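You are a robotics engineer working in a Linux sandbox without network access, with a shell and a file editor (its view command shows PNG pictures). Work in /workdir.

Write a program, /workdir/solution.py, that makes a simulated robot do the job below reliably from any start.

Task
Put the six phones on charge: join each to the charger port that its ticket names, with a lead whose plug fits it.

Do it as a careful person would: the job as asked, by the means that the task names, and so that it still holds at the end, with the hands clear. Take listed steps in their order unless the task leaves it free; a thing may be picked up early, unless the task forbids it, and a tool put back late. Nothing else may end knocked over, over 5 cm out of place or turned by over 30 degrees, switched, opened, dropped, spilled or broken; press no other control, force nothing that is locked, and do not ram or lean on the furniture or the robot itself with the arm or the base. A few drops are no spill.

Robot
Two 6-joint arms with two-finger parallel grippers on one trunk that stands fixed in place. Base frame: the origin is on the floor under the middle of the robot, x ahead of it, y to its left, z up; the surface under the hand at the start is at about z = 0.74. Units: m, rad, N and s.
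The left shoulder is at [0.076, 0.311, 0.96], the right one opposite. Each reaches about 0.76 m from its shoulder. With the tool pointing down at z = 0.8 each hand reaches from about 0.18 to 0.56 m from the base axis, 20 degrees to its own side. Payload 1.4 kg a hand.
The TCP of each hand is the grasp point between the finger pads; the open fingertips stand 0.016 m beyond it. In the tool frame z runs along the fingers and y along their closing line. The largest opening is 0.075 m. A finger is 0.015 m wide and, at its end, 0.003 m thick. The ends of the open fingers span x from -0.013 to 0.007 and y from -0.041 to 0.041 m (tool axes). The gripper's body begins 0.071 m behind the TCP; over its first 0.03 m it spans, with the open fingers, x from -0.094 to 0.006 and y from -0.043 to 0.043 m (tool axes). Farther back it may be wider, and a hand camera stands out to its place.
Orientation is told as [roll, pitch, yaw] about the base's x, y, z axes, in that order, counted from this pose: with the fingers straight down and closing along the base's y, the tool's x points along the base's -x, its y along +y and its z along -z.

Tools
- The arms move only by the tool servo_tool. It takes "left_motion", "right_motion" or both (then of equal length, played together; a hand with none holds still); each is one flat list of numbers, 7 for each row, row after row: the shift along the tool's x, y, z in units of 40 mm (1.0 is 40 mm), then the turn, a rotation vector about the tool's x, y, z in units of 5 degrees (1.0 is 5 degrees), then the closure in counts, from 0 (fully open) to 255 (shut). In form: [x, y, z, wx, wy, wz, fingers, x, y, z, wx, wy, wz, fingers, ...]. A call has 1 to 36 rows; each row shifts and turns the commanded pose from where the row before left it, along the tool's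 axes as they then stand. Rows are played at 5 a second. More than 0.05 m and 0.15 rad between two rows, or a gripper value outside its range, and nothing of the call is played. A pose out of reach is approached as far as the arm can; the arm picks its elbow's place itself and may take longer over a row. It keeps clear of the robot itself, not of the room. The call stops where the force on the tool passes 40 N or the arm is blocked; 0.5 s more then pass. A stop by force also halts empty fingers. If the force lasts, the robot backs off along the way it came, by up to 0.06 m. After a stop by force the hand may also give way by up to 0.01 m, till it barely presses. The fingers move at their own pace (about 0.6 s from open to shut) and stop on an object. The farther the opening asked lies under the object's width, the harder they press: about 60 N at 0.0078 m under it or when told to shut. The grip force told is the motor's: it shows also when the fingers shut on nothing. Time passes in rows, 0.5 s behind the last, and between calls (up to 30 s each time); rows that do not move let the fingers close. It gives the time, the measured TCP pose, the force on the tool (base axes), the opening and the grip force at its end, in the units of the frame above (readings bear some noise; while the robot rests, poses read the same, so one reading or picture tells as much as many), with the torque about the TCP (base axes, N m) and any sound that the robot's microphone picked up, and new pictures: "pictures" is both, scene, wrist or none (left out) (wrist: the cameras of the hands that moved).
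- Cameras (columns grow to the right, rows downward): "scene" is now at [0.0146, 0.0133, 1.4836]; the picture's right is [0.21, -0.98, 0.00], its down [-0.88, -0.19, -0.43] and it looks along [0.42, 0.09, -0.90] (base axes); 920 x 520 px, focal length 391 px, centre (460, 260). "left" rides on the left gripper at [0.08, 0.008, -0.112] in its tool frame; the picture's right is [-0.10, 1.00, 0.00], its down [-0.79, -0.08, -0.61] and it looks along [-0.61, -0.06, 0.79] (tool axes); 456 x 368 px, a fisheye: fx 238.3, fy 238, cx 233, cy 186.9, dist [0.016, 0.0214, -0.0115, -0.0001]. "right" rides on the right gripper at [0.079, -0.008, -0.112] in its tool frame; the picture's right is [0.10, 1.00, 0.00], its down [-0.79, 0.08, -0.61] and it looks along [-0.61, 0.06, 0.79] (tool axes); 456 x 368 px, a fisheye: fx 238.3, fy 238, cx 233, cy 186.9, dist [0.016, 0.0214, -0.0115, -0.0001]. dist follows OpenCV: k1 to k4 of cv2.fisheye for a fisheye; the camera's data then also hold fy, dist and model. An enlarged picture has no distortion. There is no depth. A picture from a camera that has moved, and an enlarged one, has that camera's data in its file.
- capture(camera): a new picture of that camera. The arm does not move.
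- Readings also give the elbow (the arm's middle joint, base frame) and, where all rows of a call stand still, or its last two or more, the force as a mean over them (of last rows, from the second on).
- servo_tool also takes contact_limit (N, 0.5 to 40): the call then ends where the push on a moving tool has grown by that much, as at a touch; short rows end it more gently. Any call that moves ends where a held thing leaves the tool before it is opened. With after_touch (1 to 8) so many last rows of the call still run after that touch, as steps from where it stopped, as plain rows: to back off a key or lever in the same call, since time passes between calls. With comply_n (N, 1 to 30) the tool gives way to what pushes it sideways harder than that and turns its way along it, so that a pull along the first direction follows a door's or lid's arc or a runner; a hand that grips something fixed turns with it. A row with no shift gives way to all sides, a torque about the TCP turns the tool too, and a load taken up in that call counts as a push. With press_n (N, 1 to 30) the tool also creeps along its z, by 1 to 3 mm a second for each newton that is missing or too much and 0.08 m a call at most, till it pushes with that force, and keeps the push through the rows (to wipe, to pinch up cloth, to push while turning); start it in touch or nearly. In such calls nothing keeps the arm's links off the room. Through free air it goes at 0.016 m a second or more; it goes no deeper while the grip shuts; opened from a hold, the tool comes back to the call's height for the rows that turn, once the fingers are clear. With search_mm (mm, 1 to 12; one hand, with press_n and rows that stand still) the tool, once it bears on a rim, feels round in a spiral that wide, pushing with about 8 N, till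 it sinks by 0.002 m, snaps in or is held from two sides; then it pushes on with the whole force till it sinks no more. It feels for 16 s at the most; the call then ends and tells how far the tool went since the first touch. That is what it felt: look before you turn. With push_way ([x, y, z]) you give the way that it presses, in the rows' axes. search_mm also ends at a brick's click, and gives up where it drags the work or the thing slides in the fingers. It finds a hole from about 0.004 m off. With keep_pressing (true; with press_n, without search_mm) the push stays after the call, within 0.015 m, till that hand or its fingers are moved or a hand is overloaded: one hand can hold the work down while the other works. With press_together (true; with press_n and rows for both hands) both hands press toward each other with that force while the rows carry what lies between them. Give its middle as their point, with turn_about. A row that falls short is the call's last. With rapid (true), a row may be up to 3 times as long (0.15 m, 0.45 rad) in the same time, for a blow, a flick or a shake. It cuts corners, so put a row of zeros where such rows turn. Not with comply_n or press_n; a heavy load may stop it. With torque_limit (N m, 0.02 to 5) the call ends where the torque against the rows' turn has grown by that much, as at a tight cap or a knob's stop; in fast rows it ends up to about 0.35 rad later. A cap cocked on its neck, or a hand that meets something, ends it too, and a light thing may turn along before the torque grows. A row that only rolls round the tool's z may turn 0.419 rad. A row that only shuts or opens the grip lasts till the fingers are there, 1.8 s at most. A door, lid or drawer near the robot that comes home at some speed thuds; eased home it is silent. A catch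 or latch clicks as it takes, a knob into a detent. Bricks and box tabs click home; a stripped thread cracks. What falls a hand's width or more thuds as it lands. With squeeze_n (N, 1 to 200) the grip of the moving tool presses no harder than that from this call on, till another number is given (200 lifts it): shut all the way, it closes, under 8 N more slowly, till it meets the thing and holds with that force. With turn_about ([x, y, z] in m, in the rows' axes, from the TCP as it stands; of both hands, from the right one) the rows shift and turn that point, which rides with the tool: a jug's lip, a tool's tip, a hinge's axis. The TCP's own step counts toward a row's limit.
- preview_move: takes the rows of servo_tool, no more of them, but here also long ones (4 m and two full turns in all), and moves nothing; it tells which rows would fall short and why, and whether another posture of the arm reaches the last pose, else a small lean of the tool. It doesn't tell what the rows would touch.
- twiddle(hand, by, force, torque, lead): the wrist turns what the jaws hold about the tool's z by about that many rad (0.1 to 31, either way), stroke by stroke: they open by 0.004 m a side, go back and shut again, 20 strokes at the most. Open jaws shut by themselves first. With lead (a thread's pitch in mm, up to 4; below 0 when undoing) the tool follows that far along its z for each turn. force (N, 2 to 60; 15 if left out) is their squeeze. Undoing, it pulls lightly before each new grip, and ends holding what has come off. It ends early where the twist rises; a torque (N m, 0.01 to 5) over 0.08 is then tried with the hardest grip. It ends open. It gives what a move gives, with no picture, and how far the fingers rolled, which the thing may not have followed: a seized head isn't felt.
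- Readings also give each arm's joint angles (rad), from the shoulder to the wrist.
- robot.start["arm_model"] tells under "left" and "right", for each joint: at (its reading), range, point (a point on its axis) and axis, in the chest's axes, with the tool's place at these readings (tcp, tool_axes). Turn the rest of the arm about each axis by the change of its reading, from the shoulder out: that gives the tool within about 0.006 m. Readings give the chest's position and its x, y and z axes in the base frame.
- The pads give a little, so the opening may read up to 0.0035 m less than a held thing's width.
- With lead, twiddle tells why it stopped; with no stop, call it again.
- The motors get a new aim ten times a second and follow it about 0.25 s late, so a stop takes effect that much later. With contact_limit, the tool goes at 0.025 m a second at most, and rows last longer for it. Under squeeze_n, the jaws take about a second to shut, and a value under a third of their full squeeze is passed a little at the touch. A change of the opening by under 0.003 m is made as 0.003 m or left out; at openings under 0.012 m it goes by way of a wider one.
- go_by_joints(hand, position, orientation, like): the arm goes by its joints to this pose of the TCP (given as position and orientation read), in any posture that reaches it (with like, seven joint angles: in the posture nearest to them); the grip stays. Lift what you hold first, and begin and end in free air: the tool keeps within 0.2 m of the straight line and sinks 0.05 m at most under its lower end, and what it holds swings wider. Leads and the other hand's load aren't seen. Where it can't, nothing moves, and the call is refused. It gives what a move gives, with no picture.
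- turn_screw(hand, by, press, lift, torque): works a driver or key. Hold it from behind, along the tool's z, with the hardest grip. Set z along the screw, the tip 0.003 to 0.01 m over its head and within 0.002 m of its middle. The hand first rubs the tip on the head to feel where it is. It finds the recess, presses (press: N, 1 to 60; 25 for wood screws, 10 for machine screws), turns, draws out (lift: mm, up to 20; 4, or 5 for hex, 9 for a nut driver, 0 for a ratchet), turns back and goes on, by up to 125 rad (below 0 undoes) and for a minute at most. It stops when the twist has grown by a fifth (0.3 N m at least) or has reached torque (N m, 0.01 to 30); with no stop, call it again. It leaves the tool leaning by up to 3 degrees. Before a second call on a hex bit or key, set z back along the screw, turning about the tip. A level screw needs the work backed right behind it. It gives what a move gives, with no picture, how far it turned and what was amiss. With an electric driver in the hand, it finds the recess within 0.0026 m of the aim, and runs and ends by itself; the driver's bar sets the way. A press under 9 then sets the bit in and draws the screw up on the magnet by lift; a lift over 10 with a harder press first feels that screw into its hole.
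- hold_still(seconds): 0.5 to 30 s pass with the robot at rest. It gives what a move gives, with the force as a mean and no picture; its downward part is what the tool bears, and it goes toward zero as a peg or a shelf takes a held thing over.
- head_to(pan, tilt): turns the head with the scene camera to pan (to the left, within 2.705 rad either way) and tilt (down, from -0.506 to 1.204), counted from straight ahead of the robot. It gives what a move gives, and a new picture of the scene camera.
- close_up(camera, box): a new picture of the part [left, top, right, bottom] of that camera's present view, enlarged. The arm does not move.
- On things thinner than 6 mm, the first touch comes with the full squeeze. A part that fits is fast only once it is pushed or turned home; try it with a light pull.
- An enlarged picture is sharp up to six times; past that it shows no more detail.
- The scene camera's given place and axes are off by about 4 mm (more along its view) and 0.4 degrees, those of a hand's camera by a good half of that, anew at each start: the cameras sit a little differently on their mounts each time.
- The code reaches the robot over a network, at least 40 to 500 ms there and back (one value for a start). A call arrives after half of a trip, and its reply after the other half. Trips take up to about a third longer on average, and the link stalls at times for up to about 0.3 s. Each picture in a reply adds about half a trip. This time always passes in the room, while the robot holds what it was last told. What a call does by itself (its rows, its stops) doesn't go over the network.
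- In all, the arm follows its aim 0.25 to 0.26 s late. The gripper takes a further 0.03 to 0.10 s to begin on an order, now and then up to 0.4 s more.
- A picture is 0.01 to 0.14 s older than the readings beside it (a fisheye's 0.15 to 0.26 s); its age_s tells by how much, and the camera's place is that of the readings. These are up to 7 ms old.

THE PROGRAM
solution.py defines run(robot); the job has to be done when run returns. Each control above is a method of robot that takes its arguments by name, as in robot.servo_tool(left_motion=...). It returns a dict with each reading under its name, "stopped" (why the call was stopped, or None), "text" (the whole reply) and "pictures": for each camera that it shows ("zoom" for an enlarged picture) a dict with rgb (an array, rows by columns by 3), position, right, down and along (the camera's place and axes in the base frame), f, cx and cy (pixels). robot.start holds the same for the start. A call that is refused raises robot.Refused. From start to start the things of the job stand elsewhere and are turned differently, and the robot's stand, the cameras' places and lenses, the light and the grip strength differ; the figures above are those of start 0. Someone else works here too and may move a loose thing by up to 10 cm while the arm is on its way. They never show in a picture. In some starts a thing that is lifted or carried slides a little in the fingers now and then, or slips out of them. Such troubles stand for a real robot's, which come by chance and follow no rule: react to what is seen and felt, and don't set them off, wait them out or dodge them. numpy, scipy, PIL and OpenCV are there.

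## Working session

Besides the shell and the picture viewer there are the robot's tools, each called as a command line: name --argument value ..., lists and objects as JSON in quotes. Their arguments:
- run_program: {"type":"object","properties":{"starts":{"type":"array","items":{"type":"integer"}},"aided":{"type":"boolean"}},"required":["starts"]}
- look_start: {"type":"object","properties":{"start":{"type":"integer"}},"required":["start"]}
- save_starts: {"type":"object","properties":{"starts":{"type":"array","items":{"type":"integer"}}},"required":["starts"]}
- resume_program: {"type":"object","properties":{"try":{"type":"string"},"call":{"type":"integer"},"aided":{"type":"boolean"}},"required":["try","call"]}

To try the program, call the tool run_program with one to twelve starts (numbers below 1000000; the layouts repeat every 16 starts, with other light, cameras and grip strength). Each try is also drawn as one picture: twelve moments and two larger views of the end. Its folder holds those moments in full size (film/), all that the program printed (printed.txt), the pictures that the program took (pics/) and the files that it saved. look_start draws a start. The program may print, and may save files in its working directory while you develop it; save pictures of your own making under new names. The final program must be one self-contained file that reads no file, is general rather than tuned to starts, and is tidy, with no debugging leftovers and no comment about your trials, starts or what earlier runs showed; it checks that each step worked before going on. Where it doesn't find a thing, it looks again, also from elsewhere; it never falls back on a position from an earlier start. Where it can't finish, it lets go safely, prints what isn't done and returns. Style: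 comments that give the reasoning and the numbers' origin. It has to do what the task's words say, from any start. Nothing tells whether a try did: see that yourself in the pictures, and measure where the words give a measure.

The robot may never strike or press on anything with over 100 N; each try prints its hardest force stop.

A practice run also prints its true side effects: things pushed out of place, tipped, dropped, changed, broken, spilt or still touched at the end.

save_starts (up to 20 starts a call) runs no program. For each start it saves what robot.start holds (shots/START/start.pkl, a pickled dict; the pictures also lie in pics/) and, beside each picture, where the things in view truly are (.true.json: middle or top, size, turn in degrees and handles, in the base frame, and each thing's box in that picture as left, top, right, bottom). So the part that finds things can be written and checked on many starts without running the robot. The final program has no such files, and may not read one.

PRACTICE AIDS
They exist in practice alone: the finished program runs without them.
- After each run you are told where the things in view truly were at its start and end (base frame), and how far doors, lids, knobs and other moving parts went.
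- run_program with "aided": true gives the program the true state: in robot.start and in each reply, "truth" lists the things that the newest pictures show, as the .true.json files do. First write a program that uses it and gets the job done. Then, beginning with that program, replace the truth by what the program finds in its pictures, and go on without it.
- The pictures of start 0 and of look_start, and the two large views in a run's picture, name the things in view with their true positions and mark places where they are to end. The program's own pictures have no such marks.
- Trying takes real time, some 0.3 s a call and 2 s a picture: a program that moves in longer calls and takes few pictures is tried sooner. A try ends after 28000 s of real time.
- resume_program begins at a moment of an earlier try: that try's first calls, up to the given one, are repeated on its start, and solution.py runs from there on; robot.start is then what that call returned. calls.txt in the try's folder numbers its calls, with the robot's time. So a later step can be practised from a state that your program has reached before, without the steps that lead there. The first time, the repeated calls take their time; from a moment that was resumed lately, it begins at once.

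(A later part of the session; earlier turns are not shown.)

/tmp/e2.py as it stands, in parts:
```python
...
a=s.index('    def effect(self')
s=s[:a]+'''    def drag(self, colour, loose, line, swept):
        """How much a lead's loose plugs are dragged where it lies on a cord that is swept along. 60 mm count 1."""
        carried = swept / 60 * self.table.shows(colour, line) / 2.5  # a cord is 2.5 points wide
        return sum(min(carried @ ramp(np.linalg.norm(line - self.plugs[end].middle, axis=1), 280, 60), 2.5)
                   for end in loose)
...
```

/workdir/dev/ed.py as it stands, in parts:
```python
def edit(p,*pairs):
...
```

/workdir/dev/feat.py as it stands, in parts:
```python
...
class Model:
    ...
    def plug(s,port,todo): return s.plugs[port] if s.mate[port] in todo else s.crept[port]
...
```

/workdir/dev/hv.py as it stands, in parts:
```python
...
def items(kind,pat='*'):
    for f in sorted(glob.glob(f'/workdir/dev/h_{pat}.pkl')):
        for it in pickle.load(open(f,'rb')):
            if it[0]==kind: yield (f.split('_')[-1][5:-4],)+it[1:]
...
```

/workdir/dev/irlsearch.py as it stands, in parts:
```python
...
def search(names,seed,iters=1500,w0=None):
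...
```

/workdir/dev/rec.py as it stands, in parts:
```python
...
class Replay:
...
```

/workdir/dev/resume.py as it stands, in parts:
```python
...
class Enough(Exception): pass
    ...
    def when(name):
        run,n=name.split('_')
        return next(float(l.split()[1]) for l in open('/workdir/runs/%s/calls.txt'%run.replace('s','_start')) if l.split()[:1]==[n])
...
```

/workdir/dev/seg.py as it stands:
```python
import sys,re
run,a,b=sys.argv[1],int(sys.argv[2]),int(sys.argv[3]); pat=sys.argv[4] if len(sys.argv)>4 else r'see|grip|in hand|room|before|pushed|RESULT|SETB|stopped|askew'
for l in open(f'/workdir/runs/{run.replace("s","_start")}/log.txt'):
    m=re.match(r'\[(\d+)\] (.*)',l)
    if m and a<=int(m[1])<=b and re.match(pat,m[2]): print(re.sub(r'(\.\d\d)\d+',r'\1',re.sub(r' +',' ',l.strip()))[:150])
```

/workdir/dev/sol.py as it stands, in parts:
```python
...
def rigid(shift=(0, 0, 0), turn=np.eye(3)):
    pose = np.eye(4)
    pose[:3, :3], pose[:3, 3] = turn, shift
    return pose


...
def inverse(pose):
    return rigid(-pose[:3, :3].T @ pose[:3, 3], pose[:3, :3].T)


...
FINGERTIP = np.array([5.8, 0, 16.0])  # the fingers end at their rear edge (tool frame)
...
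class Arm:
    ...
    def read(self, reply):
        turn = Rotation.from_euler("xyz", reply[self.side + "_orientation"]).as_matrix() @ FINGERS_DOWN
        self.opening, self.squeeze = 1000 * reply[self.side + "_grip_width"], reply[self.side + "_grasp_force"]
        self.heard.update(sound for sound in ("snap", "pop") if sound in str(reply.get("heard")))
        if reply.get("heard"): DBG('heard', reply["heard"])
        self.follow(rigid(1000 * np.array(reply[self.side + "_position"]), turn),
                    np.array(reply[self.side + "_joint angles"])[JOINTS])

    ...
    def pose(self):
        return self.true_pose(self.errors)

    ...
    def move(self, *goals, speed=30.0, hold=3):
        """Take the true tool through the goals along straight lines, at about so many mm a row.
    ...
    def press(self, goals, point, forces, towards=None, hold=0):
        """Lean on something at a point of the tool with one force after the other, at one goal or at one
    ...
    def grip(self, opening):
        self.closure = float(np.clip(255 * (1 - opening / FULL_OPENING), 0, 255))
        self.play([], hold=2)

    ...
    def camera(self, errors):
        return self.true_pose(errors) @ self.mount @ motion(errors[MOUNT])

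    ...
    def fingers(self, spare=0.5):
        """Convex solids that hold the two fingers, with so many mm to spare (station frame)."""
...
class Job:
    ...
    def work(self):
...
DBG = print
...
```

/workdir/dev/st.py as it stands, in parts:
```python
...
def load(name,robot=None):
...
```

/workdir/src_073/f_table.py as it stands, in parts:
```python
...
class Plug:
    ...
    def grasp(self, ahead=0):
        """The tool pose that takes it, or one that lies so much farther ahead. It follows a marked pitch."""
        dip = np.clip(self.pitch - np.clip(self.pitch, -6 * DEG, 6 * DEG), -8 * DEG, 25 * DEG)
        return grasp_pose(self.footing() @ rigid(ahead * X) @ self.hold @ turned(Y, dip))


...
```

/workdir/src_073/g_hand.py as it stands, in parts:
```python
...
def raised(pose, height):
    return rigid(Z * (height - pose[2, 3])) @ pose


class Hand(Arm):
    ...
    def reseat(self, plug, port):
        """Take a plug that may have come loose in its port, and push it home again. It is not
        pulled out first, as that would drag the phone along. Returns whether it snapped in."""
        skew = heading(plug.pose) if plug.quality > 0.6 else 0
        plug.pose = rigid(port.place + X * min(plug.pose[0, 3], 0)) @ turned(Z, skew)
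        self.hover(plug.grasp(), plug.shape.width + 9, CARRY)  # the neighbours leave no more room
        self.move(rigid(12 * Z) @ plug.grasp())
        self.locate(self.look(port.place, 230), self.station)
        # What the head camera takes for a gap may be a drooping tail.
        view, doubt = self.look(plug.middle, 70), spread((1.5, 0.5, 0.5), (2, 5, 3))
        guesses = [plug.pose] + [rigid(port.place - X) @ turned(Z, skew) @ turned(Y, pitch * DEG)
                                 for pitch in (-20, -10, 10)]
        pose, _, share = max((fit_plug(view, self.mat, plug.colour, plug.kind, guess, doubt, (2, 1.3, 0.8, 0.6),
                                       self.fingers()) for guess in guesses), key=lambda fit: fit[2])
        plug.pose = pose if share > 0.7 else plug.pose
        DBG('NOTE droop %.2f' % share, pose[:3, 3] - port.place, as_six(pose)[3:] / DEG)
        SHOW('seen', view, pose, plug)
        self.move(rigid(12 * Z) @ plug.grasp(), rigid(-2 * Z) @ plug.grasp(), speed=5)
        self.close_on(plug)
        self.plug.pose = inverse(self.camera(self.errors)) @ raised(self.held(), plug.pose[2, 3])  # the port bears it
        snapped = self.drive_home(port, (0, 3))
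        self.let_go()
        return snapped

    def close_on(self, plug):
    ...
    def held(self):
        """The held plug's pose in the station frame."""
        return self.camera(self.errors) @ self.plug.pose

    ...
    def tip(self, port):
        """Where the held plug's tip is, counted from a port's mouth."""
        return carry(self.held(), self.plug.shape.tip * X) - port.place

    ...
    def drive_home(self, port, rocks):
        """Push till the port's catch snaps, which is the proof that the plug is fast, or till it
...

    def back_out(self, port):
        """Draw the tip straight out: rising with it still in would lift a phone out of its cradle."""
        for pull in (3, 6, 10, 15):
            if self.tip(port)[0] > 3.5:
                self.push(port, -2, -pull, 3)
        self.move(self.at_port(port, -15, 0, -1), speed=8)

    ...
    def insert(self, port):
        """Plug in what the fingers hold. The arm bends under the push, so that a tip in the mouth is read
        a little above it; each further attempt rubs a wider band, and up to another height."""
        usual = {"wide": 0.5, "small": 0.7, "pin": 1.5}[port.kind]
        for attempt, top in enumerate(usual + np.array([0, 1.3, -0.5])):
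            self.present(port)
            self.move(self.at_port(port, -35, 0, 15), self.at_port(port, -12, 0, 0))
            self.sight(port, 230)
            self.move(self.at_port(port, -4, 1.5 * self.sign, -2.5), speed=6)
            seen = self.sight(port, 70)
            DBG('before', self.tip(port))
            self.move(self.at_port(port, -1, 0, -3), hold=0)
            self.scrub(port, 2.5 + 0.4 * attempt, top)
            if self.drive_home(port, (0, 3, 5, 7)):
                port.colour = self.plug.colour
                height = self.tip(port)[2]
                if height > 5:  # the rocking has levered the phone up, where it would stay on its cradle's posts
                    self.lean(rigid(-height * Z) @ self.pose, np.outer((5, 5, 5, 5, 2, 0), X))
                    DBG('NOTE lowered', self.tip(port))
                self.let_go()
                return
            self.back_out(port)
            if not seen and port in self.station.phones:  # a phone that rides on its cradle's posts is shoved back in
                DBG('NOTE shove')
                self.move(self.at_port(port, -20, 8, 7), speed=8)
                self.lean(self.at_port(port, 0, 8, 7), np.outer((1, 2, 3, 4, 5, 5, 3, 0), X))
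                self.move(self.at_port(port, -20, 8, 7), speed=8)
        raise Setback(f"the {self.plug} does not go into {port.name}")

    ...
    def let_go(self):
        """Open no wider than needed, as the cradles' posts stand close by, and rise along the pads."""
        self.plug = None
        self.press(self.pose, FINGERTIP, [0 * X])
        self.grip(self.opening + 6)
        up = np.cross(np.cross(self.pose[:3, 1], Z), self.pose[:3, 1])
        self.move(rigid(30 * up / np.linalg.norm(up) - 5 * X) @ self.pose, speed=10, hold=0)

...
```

```bash
cd /workdir && cat > dev/pushes.py <<'EOF'
import sys,glob,re
# every insertion of the logged runs in which a push was blocked or a plug was pulled
for f in sorted(glob.glob('/workdir/runs/*/log.txt')):
    run=f.split('/')[-2]
    if int(run[:3])<int(sys.argv[1]): continue
    L=open(f).read().split('\n'); seq=[]; move=''
    for l in L:
        if 'MOVE' in l: move=l
        if 'before' in l or 'droop' in l: seq=[]
        m=re.search(r'pushed (\S+) (\d+) \[(.*)\]',l)
        if m: seq.append('%s/%s[%s]'%(m[1].replace('.0',''),m[2],' '.join('%.1f'%float(v) for v in m[3].split())))
        if 'stopped:' in l and 'blocked' in l: seq.append('BLOCK')
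        if 'RESULT' in l: seq.append('snap' if 'True' in l else 'NO'); what=re.search(r'RESULT (\S+ \S+)',l)[1]; pend=True
        if ('MOVE' in l or 'in hand' in l or 'DONE' in l) and seq:
            s=' '.join(seq)
            if 'BLOCK' in s and 'NO' in s or ' -3/' in s or s.count('BLOCK')>1: print(run,what,s)
            seq=[]
EOF
python3 dev/pushes.py 40 | cut -c1-330 | tail -n 50
```

```text
040_start62 black pin 21/0[8.8 -0.5 -0.3] BLOCK 22/3[19.3 1.2 5.9] BLOCK 23/5[23.6 1.0 6.7] snap
042_start76 brown pin 21/0[7.5 1.4 1.1] BLOCK 22/3[8.7 0.3 3.2] BLOCK 23/5[8.4 0.7 2.4] BLOCK 24/7[9.9 1.2 2.7] NO -3/3[-4.8 -5.0 1.6]
043_start84 black pin BLOCK 21/0[-1.3 1.9 -7.4] NO
043_start84 black pin BLOCK 21/0[-1.0 0.1 -10.3] NO
043_start84 black pin 21/0[57.1 -1.5 38.5] 22/3[45.7 2.3 28.9] 23/5[47.3 -4.6 28.6] 24/7[24.1 5.3 13.8] NO -3/3[-11.8 -6.4 -1.3]
049_start135 brown pin 21/0[11.6 0.9 0.2] BLOCK 22/3[16.5 1.7 1.9] BLOCK 23/5[17.2 1.8 4.3] snap
049_start143 pink small 21/0[7.9 1.2 3.6] BLOCK 22/3[8.8 2.1 4.9] NO
054_start167 brown pin 21/0[14.0 -0.6 0.6] BLOCK 22/3[15.7 0.5 3.2] BLOCK 23/5[17.3 0.7 4.1] BLOCK 24/7[16.6 -0.2 4.3] NO -3/3[-9.5 -1.4 -1.7]
054_start173 white small 21/0[4.3 -0.2 0.4] 22/3[4.8 -1.6 1.8] 23/5[4.5 0.6 -0.8] 24/7[5.8 -1.8 0.8] NO -3/3[-8.1 3.8 1.5]
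054_start173 white small 21/0[4.1 0.4 -1.2] 22/3[5.4 -1.2 2.9] 23/5[4.9 -0.6 -0.4] 24/7[6.2 -1.7 0.4] NO -3/3[-6.8 4.0 1.4]
054_start175 pink small 21/0[6.7 -1.2 2.4] BLOCK 22/3[8.7 1.9 3.9] NO
055_start190 black pin 21/0[8.0 -1.6 2.9] BLOCK 22/3[9.3 0.9 4.0] BLOCK 23/5[9.6 0.5 4.2] BLOCK 24/7[10.3 0.9 4.7] NO -3/3[-2.9 -3.9 -1.9]
055_start190 black pin 21/0[7.5 -1.7 2.8] BLOCK 22/3[8.9 0.6 4.0] BLOCK 23/5[9.3 0.2 4.0] BLOCK 24/7[9.8 0.3 4.3] NO -3/3[-4.9 -2.9 -3.0]
055_start190 black pin 21/0[7.8 -1.4 2.8] BLOCK 22/3[9.9 0.9 4.7] BLOCK 23/5[9.7 0.4 4.5] BLOCK 24/7[10.3 0.7 4.7] NO -3/3[-3.5 -4.4 -2.0]
060_start255 pink small BLOCK 21/0[-3.0 2.9 -3.3] NO
060_start255 pink small BLOCK 21/0[-2.8 2.3 -3.0] NO
060_start255 pink small BLOCK 21/0[-3.2 2.4 -3.8] NO
060_start275 white wide 21/0[3.6 -0.2 2.1] BLOCK 22/3[6.7 2.8 2.2] BLOCK 23/5[6.7 2.0 7.4] BLOCK 24/7[10.2 1.8 7.6] NO -3/3[-8.5 -1.5 -9.1]
060_start278 brown pin 21/0[14.7 -0.3 1.8] BLOCK 22/3[15.4 0.4 2.7] NO
060_start287 black pin 21/0[8.2 -0.8 1.1] BLOCK 22/3[9.3 1.6 2.0] BLOCK 23/5[10.3 0.8 2.8] BLOCK 24/7[9.7 1.7 2.7] NO -3/3[-3.5 -2.7 -2.1]
061_start323 yellow small BLOCK 21/0[-4.2 -1.3 -4.1] NO
061_start324 black pin 21/0[4.7 -0.6 -2.7] BLOCK 22/3[15.2 -0.0 4.1] BLOCK 23/5[19.6 0.3 4.9] snap
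065_start343 teal small 21/0[6.8 0.5 2.3] BLOCK 22/3[9.0 -1.4 4.4] NO
065_start345 black pin 21/0[7.2 -1.4 2.0] BLOCK 22/3[9.3 1.1 4.0] BLOCK 23/5[8.6 0.8 3.4] BLOCK 24/7[9.4 0.9 3.8] NO -3/3[-4.2 -2.7 -2.4]
065_start346 black pin NO -3/3[-20.7 -2.7 -15.8]
065_start346 black pin NO -3/3[-14.9 -2.3 -3.6]
067_start345 brown wide 21/0[6.8 -2.5 1.0] 22/3[20.6 -5.8 8.8] NO -3/3[-13.0 3.0 -6.8]
069_start377 black pin 21/0[6.9 1.9 0.9] BLOCK 22/3[8.4 0.7 2.4] BLOCK 23/5[9.0 2.0 2.9] BLOCK 24/7[9.5 2.0 2.8] NO -3/3[-4.5 -2.4 -4.0]
069_start377 black pin 21/0[9.4 1.9 0.3] BLOCK 22/3[11.6 1.6 4.0] BLOCK 23/5[10.7 1.5 1.9] BLOCK 24/7[11.1 1.9 1.8] NO -3/3[0.2 -3.0 7.4]
069_start378 teal small BLOCK 21/0[-2.6 -0.1 -2.6] NO
069_start378 teal small BLOCK 21/0[-2.7 -0.0 -2.4] NO
069_start378 teal small BLOCK 21/0[-2.6 -0.7 -2.6] NO
069_start380 brown pin 21/0[12.6 -0.5 1.2] BLOCK 22/3[14.3 0.5 3.0] BLOCK 23/5[19.0 0.8 5.4] snap
069_start382 black pin 21/0[8.7 -1.7 -1.8] BLOCK 22/3[20.4 1.0 3.9] BLOCK 23/5[20.2 0.6 5.5] BLOCK 24/7[22.3 0.7 8.1] snap
069_start398 black pin 21/0[8.2 -0.5 -1.6] BLOCK 22/3[9.2 2.1 1.9] BLOCK 23/5[21.0 -0.9 3.3] BLOCK 24/7[22.8 -0.6 8.3] snap
070_start382 black pin 21/0[8.7 -1.7 -1.8] BLOCK 22/3[20.4 1.0 3.9] BLOCK 23/5[20.2 0.6 5.5] BLOCK 24/7[22.3 0.7 8.1] snap
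```

```bash
cd /workdir && grep -n 'SHAPES' -A6 src/d_plugs.py | head -30; cat > dev/pinpush.py <<'EOF'
import sys,glob,re,collections
cnt=collections.Counter(); rows=[]
for f in sorted(glob.glob('/workdir/runs/*/log.txt')):
    run=f.split('/')[-2]
    if int(run[:3]) not in (55,60,61,65,69): continue
    L=open(f).read().split('\n'); seq=[]; hand=''; before=''; scr=''; room=''; res=False
    for l in L:
        if 'MOVE' in l: res='reseat' in l; mv=l
        if 'in hand' in l: hand=l[l.index('in hand')+8:]
        if ' room ' in l and 'tilt' in l: room=l[l.index('tilt'):]
        if 'before' in l: seq=[]
        if 'scrub' in l: scr=l[l.index('scrub'):]
        m=re.search(r'pushed (\S+) (\d+) \[(.*)\]',l)
        if m: seq.append('[%s]'%(' '.join('%.1f'%float(v) for v in m[3].split())))
        if 'stopped:' in l and 'blocked' in l: seq.append('B')
        if 'RESULT' in l and not res:
            m=re.search(r'RESULT (\S+) (\S+) plug rock (\d)',l); ok='True' in l
            cnt[m[2],m[3],ok]+=1
            if m[2]=='pin': rows.append((m[3],ok,run[:3]+run[9:],m[1],' '.join(seq[:2]),re.sub(r'\s+',' ',hand)[:60],re.sub(r'(\.\d)\d+',r'\1',room)[:22]))
print(sorted(cnt.items()))
for r in sorted(rows,key=lambda r:(r[1],-int(r[0])))[:46]: print(*r)
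EOF
python3 dev/pinpush.py | cut -c1-200
```

```text
32:SHAPES = {  # measured from pictures
33-    "wide": Shape(28.0, 16.0, 9.0, 9.0, 12.0, 4.8),
34-    "small": Shape(24.0, 12.1, 7.7, 6.0, 8.0, 2.6),
35-    "pin": Shape(24.0, 8.4, 8.5, 14.0, 3.0, 3.0),
36-}
37-
38-# The leads' colours as multiples of the mat's, which takes out the light and the camera's cast.
--
93:    rgb, mask, shape = view.rgb / mat, view.cover(hidden), SHAPES[kind]
94-
95-    def outline(pose):
96-        points, normals = silhouette(view, pose, shape.body)
97-        pixels = view.pixels(carry(pose, points))
98-        sleeve = cv2.convexHull(view.pixels(carry(pose, shape.sleeve)).astype(np.float32))
99-        keep = view.inside(pixels, 3) & (sample(mask, pixels[None])[0] == 0)
--
147:    shape = SHAPES[kind]
148-    x, y, _ = np.moveaxis(carry(turned(Z, -yaw), lattice(np.arange(-36, 37), np.arange(-36, 37), 0)), -1, 0)
149-    beyond = np.maximum(np.abs(x) - shape.length / 2 - 1, np.abs(y) - shape.width / 2)
150-    body = beyond < -0.5
151-    sleeve = (x < -shape.length / 2 - 3) & (x > -shape.length / 2 - 19) & (np.abs(y) < 1.6)
152-    band = (beyond > 2) & (beyond < 5) & ((x > 0) | (np.abs(y) > 4.5))
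153-    return (0.8 * body / body.sum() + 0.2 * sleeve / sleeve.sum() - 1.2 * band / band.sum()).astype(np.float32)
[(('pin', '0', False), 6), (('pin', '0', True), 102), (('pin', '3', True), 14), (('pin', '5', True), 2), (('pin', '7', False), 7), (('pin', '7', True), 2), (('small', '0', False), 23), (('small', '0',
7 False 055190 black [8.0 -1.6 2.9] B share 0.53 [ 0.34 -0.14 -0.26 -24.09 1.71 -0.13] first 0.39 tilt 23.4 roll 0.3
7 False 055190 black [7.5 -1.7 2.8] B share 0.54 [ 0.2 -0.1 -0.19 -22.49 1.99 -0.26] first 0.42 tilt 23.6 roll 0.3
7 False 055190 black [7.8 -1.4 2.8] B share 0.58 [ 0.19 -0.1 -0.2 -22.31 2.01 -0.27] first 0.41 tilt 23.6 roll 0.3
7 False 060287 black [8.2 -0.8 1.1] B share 0.74 [ 0.29 -0.24 -0.25 -19.13 -7.22 1.92] first 0.61 tilt 18.6 roll 0.2
7 False 065345 black [7.2 -1.4 2.0] B share 0.73 [-1.3 -0.33 0.73 18.02 -5.89 -0.52] first 0.63 tilt 19.4 roll 0.7 Tru
7 False 069377 black [6.9 1.9 0.9] B share 0.74 [ 0.44 -0.24 -0.41 -21.43 -2.72 0.96] first 0.72 tilt 17.4 roll -0.0 Tr
7 False 069377 black [9.4 1.9 0.3] B share 0.74 [-0.15 -0.05 0.05 21.3 2.34 0.92] first 0.72 tilt 22.0 roll 0.0 Tru
0 False 065345 black [0.5 1.1 -3.6] share 0.76 [-1.14 -0.32 0.71 16.57 -5.92 -0.5 ] first 0.69 tilt 19.4 roll 0.7 Tru
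0 False 065345 black [0.4 0.0 -2.9] share 0.76 [-1.22 -0.48 1.05 17.5 -6.71 -0.75] first 0.65 tilt 18.6 roll 0.7 Tru
0 False 065346 black [0.5 0.2 -5.0] share 0.75 [-0.03 0.01 -0.4 1.05 1.3 -0.2 ] first 0.75 tilt 32.4 roll -0.1 Tr
0 False 065346 black [0.7 0.5 -5.4] share 0.78 [ 0.41 0.28 -0.72 25.47 1.83 0.63] first 0.74 tilt 32.7 roll -0.1 Tr
0 False 065346 black  share 0.78 [ 0.62 0.32 -0.82 25.45 1.96 0.64] first 0.72 tilt 32.8 roll -0.1 Tr
0 False 065346 black  share 0.87 [ 0.98 -0.33 -0.57 -12.13 2.05 0.59] first 0.63 tilt 25.8 roll 0.1 Tru
7 True 069382 black [8.7 -1.7 -1.8] B share 0.94 [ -1.14 0.21 0.43 -24.33 -0.49 -0.97] first 0.56 tilt 35.8 roll -0.0 Tr
7 True 069398 black [8.2 -0.5 -1.6] B share 0.88 [ 1.14 -0.26 -0.39 -23.64 0.31 1.17] first 0.60 tilt 38.8 roll -0.1 Tr
5 True 061324 black [4.7 -0.6 -2.7] B share 0.94 [ -1.81 -0.04 -0.17 -16.44 0.52 -0.92] first 0.84 tilt 35.2 roll 0.2
5 True 069380 brown [12.6 -0.5 1.2] B share 0.79 [-0.18 0.18 -0.05 11.84 0.68 0.49] first 0.79 tilt 30.8 roll -0.4 Tr
3 True 055181 black [14.2 0.7 0.6] B share 0.96 [-0.26 0.08 0.09 -9.71 -0.17 -0.83] first 0.94 tilt 29.9 roll 0.0
3 True 055182 black [12.5 0.4 1.5] B share 0.93 [-0.66 -0.15 0.26 11.26 0.23 0.52] first 0.90 tilt 30.9 roll 0.0
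3 True 055197 black [13.6 -1.9 0.4] B share 0.96 [-0.28 -0.23 0.66 12.74 -2.4 -0.31] first 0.91 tilt 27.7 roll 0.1
3 True 055215 black [11.2 -0.9 0.3] B share 0.96 [-0.24 -0.01 0.1 11.89 -0.07 0.01] first 0.88 tilt 30.4 roll 0.4
3 True 060259 brown [14.8 -1.3 0.5] B share 0.78 [ 0.27 -0.07 -0. -11.94 -0.36 -0. ] first 0.78 tilt 30.1 roll -0.4
3 True 060279 brown [13.5 -0.3 3.2] B share 0.82 [ -0.01 -0.03 0.1 -10.57 -0.29 -0.38] first 0.79 tilt 30.1 roll -0.1
3 True 060287 black [9.6 0.5 0.6] B share 0.74 [-1.31 -0.46 0.92 17.03 -0.78 0.71] first 0.61 tilt 24.5 roll 0.3
3 True 061334 black [7.1 -0.4 -1.0] [20.5 -0.1 4.3] share 0.93 [ 1.16 -0.27 -0.8 -25.94 9. 0.04] first 0.41 tilt 37.4 roll 0.2
3 True 065337 black [12.2 -1.2 1.1] B share 0.77 [ 0.16 -0.12 0.38 14.54 0.68 0.1 ] first 0.69 tilt 30.8 roll -0.0 Tr
3 True 065339 black [10.5 -1.5 0.2] B share 0.91 [-0.78 -0.16 0.24 12.19 0.34 0.34] first 0.90 tilt 31.3 roll 0.0 Tru
3 True 065347 black [12.4 -0.9 -0.2] B share 0.98 [-0.05 0.03 -0.01 11.03 -0.16 -0.13] first 0.88 tilt 30.8 roll -0.1 Tr
3 True 065349 black [12.1 -0.7 0.4] B share 0.91 [-0.28 -0.01 0.07 13.6 0.01 0.08] first 0.81 tilt 31.0 roll 0.3 Tru
3 True 065350 black [12.5 -1.6 -0.3] [16.9 -0.6 3.6] share 0.94 [-0.85 -0.03 0.04 56.16 4.5 1.77] first 0.30 tilt 37.6 roll -0.1 Tr
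3 True 069377 black [13.2 -0.3 -0.2] B share 0.65 [ 2.8 0.05 -1.67 0.08 3.92 -0.63] first 0.64 tilt 23.8 roll 0.0 Tru
0 True 055177 black [13.8 -1.2 0.0] share 0.89 [-0.49 -0.2 0.28 18.88 -1.41 0.29] first 0.82 tilt 29.5 roll 0.1
0 True 055177 brown [15.2 -0.1 1.0] share 0.89 [-0.08 0.08 -0.02 10.54 0.24 0.6 ] first 0.88 tilt 30.4 roll 0.1
0 True 055181 brown [14.6 -1.4 0.1] share 0.86 [ -0.44 0.06 0.14 -11.11 -0.01 -0.72] first 0.82 tilt 31.1 roll -0.1
0 True 055182 brown [16.0 -1.4 1.2] share 0.88 [-0.09 -0.05 -0.01 0.23 -0.08 -0.08] first 0.88 tilt 30.0 roll -0.2
0 True 055187 brown [15.1 -1.4 1.4] share 0.90 [ 1.07 -0.14 -0.2 0.29 -1.31 -0. ] first 0.90 tilt 29.9 roll -0.2
0 True 055187 black [15.7 -1.4 2.3] share 0.92 [ 0.97 0.11 -0.4 -0.06 -0.65 -0.34] first 0.92 tilt 30.2 roll 0.3
0 True 055190 brown [15.9 -1.0 2.2] share 0.84 [ 0.99 -0.13 -0.26 0.38 0.14 -0.11] first 0.84 tilt 29.9 roll -0.0
0 True 055190 black [15.8 -1.2 3.6] share 0.87 [ 1.18 -0.09 -0.2 -31.78 -1.94 1.86] first 0.57 tilt 31.9 roll 0.2
0 True 055191 brown [15.9 -0.4 2.5] share 0.81 [ 0.81 -0.12 -0.23 0.27 -0.68 -0.1 ] first 0.81 tilt 30.0 roll 0.0
0 True 055191 black [13.4 -0.9 1.5] share 0.95 [ 0.39 0.06 -0.11 -10.13 -0.1 -0.57] first 0.91 tilt 30.8 roll 0.3
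0 True 055195 brown [12.9 1.5 1.4] share 0.88 [ 0.57 0.22 -0.61 10.83 2.57 0.04] first 0.88 tilt 30.1 roll -1.5
0 True 055195 black [15.1 -1.2 0.8] share 0.93 [-0.5 0.03 0.25 -9.1 0.24 -0.31] first 0.88 tilt 30.7 roll -0.0
0 True 055197 brown [13.7 -1.2 0.8] share 0.88 [ 0.01 0.01 0.06 -11.43 -0.23 -0.13] first 0.87 tilt 31.7 roll -0.0
0 True 055199 black [16.7 -1.7 1.2] share 0.90 [ 0.16 -0.01 -0.12 -0.33 -0.21 0.26] first 0.90 tilt 29.6 roll -0.0
0 True 055199 brown [15.5 0.7 2.1] share 0.84 [ 0.09 -0.05 -0.02 0.17 -0.25 -0.1 ] first 0.84 tilt 29.4 roll -0.1
```

```bash
cd /workdir && cat dev/resume2.py; cat dev/resume2.txt; echo; cat dev/dump.py | head -50; ls dev/states 2>/dev/null | tail -n 20; python3 dev/seg.py 065s345 0 2000 'MOVE.*pin|RESULT.*pin|pushed -|before|SETBACK' | grep -n -B2 -A3 'pushed -' | cut -c1-170 | head -30; python3 dev/seg.py 069s377 0 2000 'MOVE.*pin|RESULT.*pin|pushed -|before|SETBACK' | grep -B3 -A3 'pushed -' | cut -c1-170 | head -30
```

```text
"""Resume in the middle of a step: dev/resume2.txt holds STATE CALL LIMIT; the record is replayed from the state to the call."""
import sys; sys.path.insert(0,'/workdir/dev')
import sol,st,dbg,rec
class Enough(Exception): pass
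def run(robot):
    name,until,limit=open('/workdir/dev/resume2.txt').read().split(); until,limit=int(until),int(limit)
    run,n=name.split('_'); past=rec.Replay('/workdir/runs/'+run.replace('s','_start')); past.n=int(n); live=rec.Rec(robot)
    class Both:
        Refused=robot.Refused
        @property
        def n(s): return past.n+live.n
        @property
        def last(s): return live.last if live.n else past.last
        def __getattr__(s,k): return getattr(past if past.n<until else live,k)
    both=Both(); dbg.install(both,log=open('log.txt','w')); job=st.load(name,both)
    attempt=job.attempt; count=[0]
    def limited(*a):
        count[0]+=1
        if count[0]>limit: raise Enough
        attempt(*a)
    job.attempt=limited
    try: job.work()
    except Enough: pass
    sol.DBG('DONE',len(job.head.station.filled()))
069s382_539 572 2

"""usage: dump.py module run...  Replays runs; saves the job's state before each look and what each look showed."""
import sys,pickle,importlib,os; sys.path.insert(0,'/workdir/dev')
import numpy as np, rec
M=importlib.import_module(sys.argv[1]); M.DBG=lambda *a:None; M.SHOW=lambda *a:None
class P(pickle.Pickler):
    def persistent_id(s,o):
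        if isinstance(o,rec.Replay): return 'robot'
        if isinstance(o,M.Table): return 'none'
for run in sys.argv[2:]:
    R=rec.Replay(run); name=os.path.basename(run).replace('_start','s'); steps=[]
    class Job(M.Job): pass
    job=M.Job(R); faces=[]
    def hook(view,mat,colour,face,hidden,_f=M.__dict__.setdefault('_sa',M.strange_area)):
        a=_f(view,mat,colour,face,hidden); shown=view.cover([face])>view.cover(hidden)
        if shown.any():
            r,c=np.nonzero(shown); box=(slice(max(r.min()-25,0),r.max()+25),slice(max(c.min()-25,0),c.max()+25))
            faces.append(dict(n=R.n,rgb=view.rgb[box].astype(np.uint8),mat=mat,colour=colour,shown=shown[box],scale=view.f/np.linalg.norm(face.mean(0)-view.pose[:3,3]),area=a))
        return a
    M.strange_area=hook; devs=[]
    def move(self,*goals,_f=M.__dict__.setdefault('_mv',M.Arm.move),**kw):
        fr=sys._getframe(1); before=self.pose
        try: _f(self,*goals,**kw)
        finally: devs.append((R.n,fr.f_code.co_name,fr.f_lineno,kw.get('hold',3),self.side,self.pose[:3,3]-goals[-1][:3,3],M.as_six(M.inverse(goals[-1])@self.pose)[3:],goals[-1][:3,3]-before[:3,3],goals[-1][:3,3]))
    M.Arm.move=move
    def look(self,_f=M.__dict__.setdefault('_lk',M.Job.look)):
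        if sys._getframe(1).f_code.co_name=='work':
            keep=job.head.overview.rgb; job.head.overview.rgb=None
            with open(f'dev/states/{name}_{R.n}.pkl','wb') as f: P(f).dump(job)
            job.head.overview.rgb=keep
        _f(self)
    def next_port(self,plugs,_f=M.__dict__.setdefault('_np',M.Job.next_port)):
        port=_f(self,plugs)
        steps.append(dict(n=R.n-4,filled={p.name:p.colour for p in job.head.station.filled()},leads={c:[(p.name,p.kind,p.place[1]) for p in ps] for c,ps in job.leads.items()},cords={c:p.astype(np.float32) for c,p in job.table.cords.items()},chosen=port.name,
            plugs={port.name:(p.colour,p.kind,p.pose.copy(),p.quality) for port,p in plugs.items()}))
        return port
    M.Job.look=look; M.Job.next_port=next_port
    try:
        job.prepare(); job.work()
    except SystemExit as e: print(name,e)
    pickle.dump(faces,open(f'dev/states/{name}_faces.pkl','wb'))
    pickle.dump(devs,open(f'dev/states/{name}_devs.pkl','wb'))
    pickle.dump(steps,open(f'dev/states/{name}_steps.pkl','wb')); print(name,len(steps),R.n,flush=True)
one061s326.pkl
one061s327.pkl
one061s329.pkl
one061s330.pkl
one061s332.pkl
one061s333.pkl
one061s334.pkl
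one061s335.pkl
one065s337.pkl
one065s338.pkl
one065s339.pkl
one065s342.pkl
one065s343.pkl
one065s345.pkl
one065s346.pkl
one065s347.pkl
one065s348.pkl
one065s349.pkl
one065s350.pkl
one065s351.pkl
27-[661] before [-5.05 0.12 -3.22]
28-[677] RESULT black pin plug rock 7 [9.42 0.89 3.78] False
29:[678] pushed -3 3 [-4.18 -2.66 -2.36]
30-[686] before [-5.26 -0.23 -2.66]
31-[699] RESULT black pin plug rock 0 [ 0.43 0.02 -2.86] False
32-[700] SETBACK the black pin plug does not go into phone 2 from the left
[594] MOVE black pin plug [-67. 156.] 92 phone 2 from the left ['l'] q1.11 land -24 slide 37 room 7 HOLD0/-14
[617] before [-7.51 -0.42 -2.56]
[628] RESULT black pin plug rock 7 [9.47 2.02 2.83] False
[629] pushed -3 3 [-4.55 -2.38 -3.96]
[637] before [-3.62 -0.32 -3.61]
[650] RESULT black pin plug rock 7 [11.05 1.94 1.81] False
[651] pushed -3 3 [ 0.25 -2.95 7.36]
[659] before [-5.95 0.51 -3.61]
[663] RESULT black pin plug rock 3 [18.77 0.59 2.59] True
```

```bash
cd /workdir && sed -n 1,31p src/d_plugs.py; sed -n 38,90p src/d_plugs.py
```

```text
# ---------------------------------------------------------------- plugs and leads

class Shape:
    """A kind of plug. Its frame has the origin in the middle of the body's front face, which
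    rests on the port when the plug is home, x along the metal tip and y across the flats."""

    def __init__(self, length, width, height, tip, tip_width, tip_height):
        self.length, self.width, self.height, self.tip = length, width, height, tip
        self.middle = np.array([-length / 2, 0, 0])
        self.body = np.vstack([self.ring(x, width - 2 * bevel, height - 2 * bevel, 0.3 * height - bevel)
                               for x, bevel in ((0, 0.75), (-0.75, 0), (0.75 - length, 0), (-length, 0.75))])
        self.metal = np.vstack([self.ring(x, tip_width, tip_height * taper, 0.2) for x, taper in
                                ((0, 1), (tip - 2, 1), (tip, 0.4))])
        self.hull = corners((-length - 4, 1), (-width / 2 - 2, width / 2 + 2), (-height / 2 - 2, height / 2 + 2))
        # The edges between the rear face and the top and sides, as in panel_edges, and those faces' normals.
        faces = [(Z, height, Y, width), (Y, width, Z, height), (-Y, width, Z, height)]
        self.creases = np.array([[*(X * (0.75 - length) + up * depth / 2 + along * part * (span / 2 - 0.3 * height)),
                                  *-X, *along, 1, *up]
                                 for up, depth, along, span in faces for part in np.linspace(-1, 1, 16)])
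        self.sleeve = np.vstack([self.ring(-length, 6, 6, 3), self.ring(-length - 14, 4, 4, 2)])

    @staticmethod
    def ring(x, width, height, radius):
        """A cross-section with rounded corners."""
        angles = (np.arange(24) + 0.5) * np.pi / 12
        way = np.c_[np.cos(angles), np.sin(angles)]
        return np.c_[np.full(24, x), np.sign(way) * (width / 2 - radius, height / 2 - radius) + way * radius]


# The leads' colours as multiples of the mat's, which takes out the light and the camera's cast.
COLOURS = {
    "black": (0.48, 0.46, 0.45), "white": (1.80, 1.78, 1.72), "teal": (0.50, 1.14, 1.10),
    "pink": (1.72, 1.02, 1.22), "brown": (0.97, 0.71, 0.53), "yellow": (1.70, 1.42, 0.45),
}
OPPONENTS = np.array([1, -0.5 + 0.866j, -0.5 - 0.866j])  # rgb to a plane with grey at 0 and hue as angle


def ramp(value, low, high):
    return np.clip((value - low) / (high - low), 0, 1)


def own_tint(colour):
    return np.dot(COLOURS[colour], OPPONENTS) / (np.mean(COLOURS[colour]) + 0.1)


def likeness(rgb, colour):
    """How much pixels, given as multiples of the mat's colour, look like a lead (0 to 1)."""
    light = rgb.mean(-1)
    tint = rgb @ OPPONENTS / (light + 0.1)
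    if colour == "black":
        return ramp(light, 0.72, 0.58) * ramp(np.abs(tint), 0.35, 0.22)
    if colour == "white":
        return ramp(light, 1.15, 1.35) * ramp(np.abs(tint), 0.3, 0.2)
    tint = tint / own_tint(colour)
    return ramp(np.abs(tint), 0.3, 0.6) * ramp(np.abs(np.angle(tint)), 17 * DEG, 10 * DEG)


def contrast(rgb, colour):
    """A sum of the channels that is high on a lead; being linear, it keeps blurred edges in place."""
    if colour in ("black", "white"):
        return rgb.mean(-1) * (1 if colour == "white" else -1)
    own = np.array(COLOURS[colour]) @ OPPONENTS
    return (rgb @ OPPONENTS / own).real


def silhouette(view, pose, points):
    """Samples half a millimetre apart on the outline of a convex solid: the points, in the
    solid's frame, and their outward normals in the picture."""
    seen = carry(pose, points)
    pixels = view.pixels(seen)
    hull = cv2.convexHull(pixels.astype(np.float32), returnPoints=False).ravel()
    hull = np.r_[hull, hull[0]]
    sides = np.diff(pixels[hull], axis=0)
    way = np.r_[0, np.cumsum(np.linalg.norm(sides, axis=1))]
    at = np.arange(0, way[-1], 0.5 * view.f / seen[0, 2])
    normals = sides[np.searchsorted(way, at, "right") - 1][:, ::-1] * (1, -1)
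    samples = np.column_stack([np.interp(at, way, points[hull, k]) for k in range(3)])
    return samples, normals / np.linalg.norm(normals, axis=1, keepdims=True)


def fit_plug(view, mat, colour, kind, guess, doubt, reaches, hidden=(), shaded=False):
    """Fit a plug's body to its outline; poses are in the station frame. Returns the pose, its
```

```bash
cd /workdir && cat > /tmp/e.py <<'EOF'
import sys; sys.path.insert(0,'dev')
from ed import edit
edit('g_hand.py',
('''        self.move(rigid(12 * Z) @ plug.grasp(), rigid(-2 * Z) @ plug.grasp(), speed=5)
        self.close_on(plug)
        self.plug.pose = inverse(self.camera(self.errors)) @ raised(self.held(), plug.pose[2, 3])  # the port bears it
        snapped = self.drive_home(port, (0, 3))
        self.let_go()
        return snapped
''','''        self.take_in_port(plug, rigid(12 * Z) @ plug.grasp())
        snapped = self.drive_home(port, (0, 3))
        self.let_go()
        return snapped

    def take_in_port(self, plug, *way):
        """Take a plug that sticks in a port. Its height is then known from the port, not from the fingertips."""
        self.move(*way, rigid(-2 * Z) @ plug.grasp(), speed=5)
        self.close_on(plug)
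        self.grasped = self.plug.pose = inverse(self.camera(self.errors)) @ raised(self.held(), plug.pose[2, 3])
'''),
('''    def back_out(self, port):
''','''    def drive_pin(self, port):
        """A long pin wedges 2 to 8 mm short of home if its plug is pitched in the fingers. Pulled
        out, it would drag the phone along; let go, it falls into line with the port and is taken anew."""
        for rocks in ((0, 3), (0, -3), (0, 5, -7)):
            if self.drive_home(port, rocks):
                return True
            if self.tip(port)[0] < 6:  # it is not in far enough to stay by itself
                break
            DBG('NOTE regrip')
            plug, self.plug = Plug(self.plug.colour, port.kind, rigid(port.place - 5 * X)), None
            self.press(self.pose, FINGERTIP, [0 * X])
            self.grip(plug.shape.width + 9)
            self.take_in_port(plug)
        return False

    def back_out(self, port):
'''),
('''            if self.drive_home(port, (0, 3, 5, 7)):
''','''            if self.drive_pin(port) if port.kind == "pin" else self.drive_home(port, (0, 3, 5, 7)):
'''))
EOF
python3 /tmp/e.py && python3 dev/build.py && grep -n 'def clear_places' -A22 src/f_table.py; grep -n 'class Plug' -A48 src/d_plugs.py src/f_table.py | cut -d- -f3- | head -60; ls dev/states | grep -E '^(065s345|069s377|055s190|060s287)_' | tr '\n' ' '; python3 dev/seg.py 069s377 590 666 'MOVE|pushed|before|stopped' | cut -c1-120 | head -14;  python3 dev/seg.py 065s345 600 680 'MOVE|pushed|before|stopped' | cut -c1-120 | head -14
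```

```text
192:    def clear_places(self, colour, origin, goal):
193-        """Places on the mat for a plug, those first that are free of other leads and half way to its goal, where
194-        its cord is slack. Each heads the way that the cord trails: drawn across the plug's tail it keeps the bend."""
195-        taken = np.max([mask for other, mask in self.masks.items() if other != colour], axis=0) > 0.5
196-        room = cv2.distanceTransform((~taken).astype(np.uint8), cv2.DIST_L2, 5)
197-        spots = lattice(np.arange(-184, -99, 12), np.arange(-360, 361, 12), 0).reshape(-1, 3)
198-        way = np.linalg.norm(spots - (-120, (origin[1] + goal[1]) / 2, 0), axis=1)
199-        worth = np.minimum(sample(room, self.cells(spots)[None])[0], 30) - way ** 2 / 1000
200-        return [rigid(spot) @ turned(Z, np.clip((spot[1] - origin[1]) / 4, -35, 35) * DEG)
201-                for spot in spots[np.argsort(-worth)]]
src/f_table.py:14:class Plug:
    def __init__(self, colour, kind, pose, quality=0.0):
        self.colour, self.kind, self.shape, self.pose = colour, kind, SHAPES[kind], pose
        self.quality = quality  # of the sighting: 1.5 for a plug in plain view, under 1 for a mere stretch of cord
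        self.hold = np.eye(4)   # how the grasp is to differ from the usual one

    @property
    def middle(self):
        return carry(self.pose, self.shape.middle)

    def __str__(self):
        return f"{self.colour} {self.kind} plug"

    def about_face(self):
        """The same body taken for a plug that points the other way."""
        return Plug(self.colour, self.kind, self.pose @ rigid(-self.shape.length * X) @ turned(Z, np.pi), self.quality)

    @property
    def pitch(self):
        """How far its nose points down."""
        return -np.arcsin(self.pose[2, 0])

    @property
    def roll(self):
        """How far it is rolled about its length. A pin plug is round to the touch, so that its roll doesn't count."""
        return np.arctan2(self.pose[2, 1], self.pose[2, 2]) * (self.kind != "pin")

    def footing(self):
        """The place where the fingertips are to close on it, with its heading: on the mat, unless
        the plug is higher up than the error of a sighting can account for."""
        spot = carry(self.pose, -GRIP_AT * self.shape.length * X) - Z * self.shape.height / 2
        return rigid(spot * (1, 1, spot[2] > 3)) @ turned(Z, heading(self.pose))

    def grasp(self, ahead=0):
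        """The tool pose that takes it, or one that lies so much farther ahead. It follows a marked pitch."""
        dip = np.clip(self.pitch - np.clip(self.pitch, -6 * DEG, 6 * DEG), -8 * DEG, 25 * DEG)
        return grasp_pose(self.footing() @ rigid(ahead * X) @ self.hold @ turned(Y, dip))


class Table:
    """The mat as the head camera sees it now: a plan of 1 mm cells with a mask for each lead."""

    PLAN = lattice(np.arange(-404.0, -4), np.arange(-560.0, 560), 5)

    def __init__(self, views, station):
        self.views, self.station = views, station
        self.eye = views[0].pose[:3, 3]
        image = flatten(views, self.PLAN)
        usual = np.median(image[200:, 200:-200][image[200:, 200:-200].any(2)], axis=0)
065s345_124.pkl 065s345_158.pkl 065s345_201.pkl 065s345_247.pkl 065s345_288.pkl 065s345_303.pkl 065s345_319.pkl 065s345_338.pkl 065s345_354.pkl 065s345_373.pkl 065s345_410.pkl 065s345_43.pkl 065s345_444.pkl 065s345_481.pkl 065s345_521.pkl 065s345_560.pkl 065s345_600.pkl 065s345_616.pkl 065s345_707.pkl 065s345_741.pkl 065s345_84.pkl 065s345_devs.pkl 065s345_faces.pkl 065s345_steps.pkl 069s377_118.pkl 069s377_159.pkl 069s377_193.pkl 069s377_209.pkl 069s377_217.pkl 069s377_233.pkl 069s377_270.pkl 069s377_312.pkl 069s377_348.pkl 069s377_384.pkl 069s377_422.pkl 069s377_43.pkl 069s377_461.pkl 069s377_499.pkl 069s377_515.pkl 069s377_535.pkl 069s377_557.pkl 069s377_590.pkl 069s377_669.pkl 069s377_84.pkl 069s377_devs.pkl 069s377_faces.pkl 069s377_steps.pkl [594] MOVE black pin plug [-67. 156.] 92 phone 2 from the left ['l'] q1.11 land -24 slide 37 room 7 HOLD0/-14
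[617] before [-7.51 -0.42 -2.56]
[625] pushed 21.0 0 [6.94 1.85 0.92]
[626] stopped: stopped in row 9 (left hand): the arm was blocked; the commanded pose is now the measured one
[626] pushed 22.0 3 [8.42 0.73 2.36]
[627] stopped: stopped in row 9 (left hand): the arm was blocked; the commanded pose is now the measured one
[627] pushed 23.0 5 [9. 2.01 2.91]
[628] stopped: stopped in row 10 (left hand): the arm was blocked; the commanded pose is now the measured one
[628] pushed 24.0 7 [9.47 2.02 2.83]
[629] pushed -3 3 [-4.55 -2.38 -3.96]
[637] before [-3.62 -0.32 -3.61]
[647] pushed 21.0 0 [9.42 1.86 0.31]
[648] stopped: stopped in row 10 (left hand): the arm was blocked; the commanded pose is now the measured one
[648] pushed 22.0 3 [11.63 1.64 4.02]
[604] MOVE black pin plug [-22. 217.] 77 phone 2 from the left ['l'] q1.35 land 0 slide 0 room -13 HOLD5/-12
[620] MOVE black pin plug [-35. 145.] 87 phone 2 from the left ['l'] q1.33 land 0 slide 15 room 7 HOLD0/-14
[641] before [-4.18 -0.74 -3.29]
[653] pushed 21.0 0 [ 0.52 1.14 -3.6 ]
[661] before [-5.05 0.12 -3.22]
[674] pushed 21.0 0 [ 7.17 -1.39 2.01]
[675] stopped: stopped in row 9 (left hand): the arm was blocked; the commanded pose is now the measured one
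[675] pushed 22.0 3 [9.35 1.14 4.02]
[676] stopped: stopped in row 9 (left hand): the arm was blocked; the commanded pose is now the measured one
[676] pushed 23.0 5 [8.63 0.76 3.36]
[677] stopped: stopped in row 9 (left hand): the arm was blocked; the commanded pose is now the measured one
[677] pushed 24.0 7 [9.42 0.89 3.78]
[678] pushed -3 3 [-4.18 -2.66 -2.36]
```

```bash
cd /workdir && cat dev/st.py; python3 - <<'EOF'
s=open('/workdir/dev/resume2.py').read()
s=s.replace("""    name,until,limit=open('/workdir/dev/resume2.txt').read().split(); until,limit=int(until),int(limit)
""","""    def when(name,until):
        L=open('/workdir/runs/'+name.split('_')[0].replace('s','_start')+'/calls.txt').read().split('\\n')
        return float(L[int(until)-1].split()[1])
    name,until,limit=min((l.split() for l in open('/workdir/dev/resume2.txt') if l.strip()),key=lambda l:abs(when(*l[:2])-robot.start['time'])); until,limit=int(until),int(limit)
""")
open('/workdir/dev/resume2.py','w').write(s)
EOF
printf '069s377_590 626 2\n065s345_616 675 2\n' > dev/resume2.txt; cp dev/resume2.py solution.py
# dry check that the record replays to these calls with the present code
cat > /tmp/dry.py <<'EOF'
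import sys; sys.path.insert(0,'/workdir/dev')
import sol,st,dbg,rec
for name,until in (('069s377_590',626),('065s345_616',675)):
    run,n=name.split('_'); past=rec.Replay('/workdir/runs/'+run.replace('s','_start')); past.n=int(n)
    log=[]; sol.DBG=lambda *a:log.append((past.n,a)); sol.SHOW=lambda *a:None
    job=st.load(name,past)
    class Stop(BaseException): pass
    def dbgf(*a):
        log.append((past.n,a))
        if past.n>=until and a[0]=='NOTE regrip' or past.n>until+2: raise Stop
    sol.DBG=dbgf
    try: job.work()
    except Stop: pass
    except SystemExit as e: print('exit',e)
    print(name,log[-3:])
EOF
python3 /tmp/dry.py 2>&1 | cut -c1-400 | tail
```

```text
"""Load a saved job state into the current module."""
import sys,pickle; sys.path.insert(0,'/workdir/dev')
import sol, numpy as np
def load(name,robot=None):
    class U(pickle.Unpickler):
        def find_class(s,m,n): return super().find_class('sol' if m.startswith('old') else m,n)
        def persistent_load(s,i): return robot if i=='robot' else None
    job=U(open(f'/workdir/dev/states/{name}.pkl','rb')).load()
    if not hasattr(job,'looped'): job.looped={c:ends[0].place[1]>0 for c,ends in job.leads.items()}
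    job.__dict__.setdefault('nudges',sol.Counter()); job.__dict__.setdefault('plan',[]); job.__dict__.setdefault('laid_out',set()); job.mishaps=(sol.Setback,getattr(robot,'Refused',sol.Setback))
    for h in job.hands: h.__dict__.setdefault('leaning',1)
    return job
def seen(name):
    """The job with the table as the next look showed it."""
    import rec
    run,n=name.split('_'); R=rec.Replay('/workdir/runs/'+run.replace('s','_start')); R.n=int(n)
    job=load(name,R); job.look(); job.check_ports(); return job
exit diverged at 612: servo_tool vs go_by_joints
069s377_590 [(609, ('in hand share 0.75', array([  0.46,  -0.23,  -0.36, -19.83,  -2.43,   0.85]), 'first 0.73')), (609, ('strange', array([0.]))), (610, ('NOTE handed over',))]
exit diverged at 636: servo_tool vs go_by_joints
065s345_616 [(633, ('in hand share 0.86', array([-0.99, -0.23,  0.35, 13.6 ,  0.85,  0.69]), 'first 0.77')), (633, ('strange', array([0.]))), (634, ('NOTE handed over',))]
```

```bash
cd /workdir && sed -i 's/job=st.load(name,both)$/job=st.load(name,both); job.laid_out=set(job.head.station.phones)/' dev/resume2.py && sed -i 's/job=st.load(name,past)$/job=st.load(name,past); job.laid_out=set(job.head.station.phones)/' /tmp/dry.py && python3 /tmp/dry.py 2>&1 | cut -c1-400 | tail; grep -n laid_out dev/resume2.py; cp dev/resume2.py solution.py
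```

```text
069s377_590 [(626, ('pushed', 22.0, 3, array([8.42, 0.73, 2.36]))), (626, ('RESULT', <sol.Plug object at 0x7f24250463d0>, 'rock', 3, array([8.42, 0.73, 2.36]), False)), (626, ('NOTE regrip',))]
065s345_616 [(675, ('pushed', 22.0, 3, array([9.35, 1.14, 4.02]))), (675, ('RESULT', <sol.Plug object at 0x7f24258f3bd0>, 'rock', 3, array([9.35, 1.14, 4.02]), False)), (675, ('NOTE regrip',))]
18:    both=Both(); dbg.install(both,log=open('log.txt','w')); job=st.load(name,both); job.laid_out=set(job.head.station.phones)
```

resume_program --try "069_start377" --call 626

```text
start 377: the program ran to its end; ended at 973 s after 16 calls; force stops 0; side effects: none; picture: runs/075_start377/film.png
truly, at the start (base frame, m): white lead middle [0.313, -0.098, 0.743]; white wide plug middle [0.433, -0.012, 0.744], turned -61.0 degrees; white small plug middle [0.448, -0.06, 0.744], turned -63.0 degrees; black lead middle [0.365, 0.314, 0.742]; black wide plug middle [0.492, 0.289, 0.744], turned -89.0 degrees; black pin plug middle [0.498, 0.247, 0.744], turned -89.0 degrees; yellow lead middle [0.369, -0.37, 0.742]; yellow wide plug middle [0.486, -0.287, 0.744], turned -63.0 degrees; yellow small plug middle [0.505, -0.325, 0.744], turned -63.0 degrees; teal lead middle [0.301, 0.261, 0.742]; teal wide plug middle [0.443, 0.248, 0.744], turned -104.0 degrees; teal small plug middle [0.434, 0.207, 0.744], turned -104.0 degrees; pink lead middle [0.345, 0.031, 0.742]; pink wide plug middle [0.454, 0.122, 0.744], turned -59.0 degrees; pink small plug middle [0.478, 0.087, 0.744], turned -59.0 degrees; brown lead middle [0.339, -0.085, 0.743]
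truly, at the end (base frame, m): white lead middle [0.417, -0.045, 0.752]; white wide plug middle [0.531, 0.105, 0.772], turned -90.0 degrees; white small plug middle [0.531, -0.146, 0.772], turned -90.0 degrees; black lead middle [0.444, 0.142, 0.757]; black wide plug middle [0.531, 0.003, 0.772], turned -90.0 degrees; black pin plug middle [0.535, 0.272, 0.772], turned -90.0 degrees; yellow lead middle [0.422, -0.14, 0.755]; yellow wide plug middle [0.531, -0.031, 0.772], turned -90.0 degrees; yellow small plug middle [0.531, -0.234, 0.772], turned -90.0 degrees; teal lead middle [0.429, 0.211, 0.753]; teal wide plug middle [0.53, 0.071, 0.772], turned -90.0 degrees; teal small plug middle [0.531, 0.359, 0.772], turned -89.0 degrees; pink lead middle [0.421, 0.065, 0.753]; pink wide plug middle [0.53, -0.065, 0.772], turned -90.0 degrees; pink small plug middle [0.531, 0.186, 0.771], turned -90.0 degrees; brown lead middle [0.435, -0.128, 0.754]
```

```bash
cd /workdir; sed -n '/regrip/,$p' runs/075_start377/log.txt | grep -v ' at ' | cut -c1-150 | head -20
```

```text
[626] NOTE regrip
[630] grip 7.1000000000000005 57.6
[631] pushed 21.0 0 [13.33  1.59  0.12]
[632] heard snap
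[632] stopped: stopped in row 15 (left hand): the arm was blocked (hand on something outside); the commanded pose is now the measured one
[632] pushed 22.0 -3 [18.76  1.48  3.84]
[632] RESULT black pin plug rock -3 [18.76  1.48  3.84] True
[642] DONE 12
```

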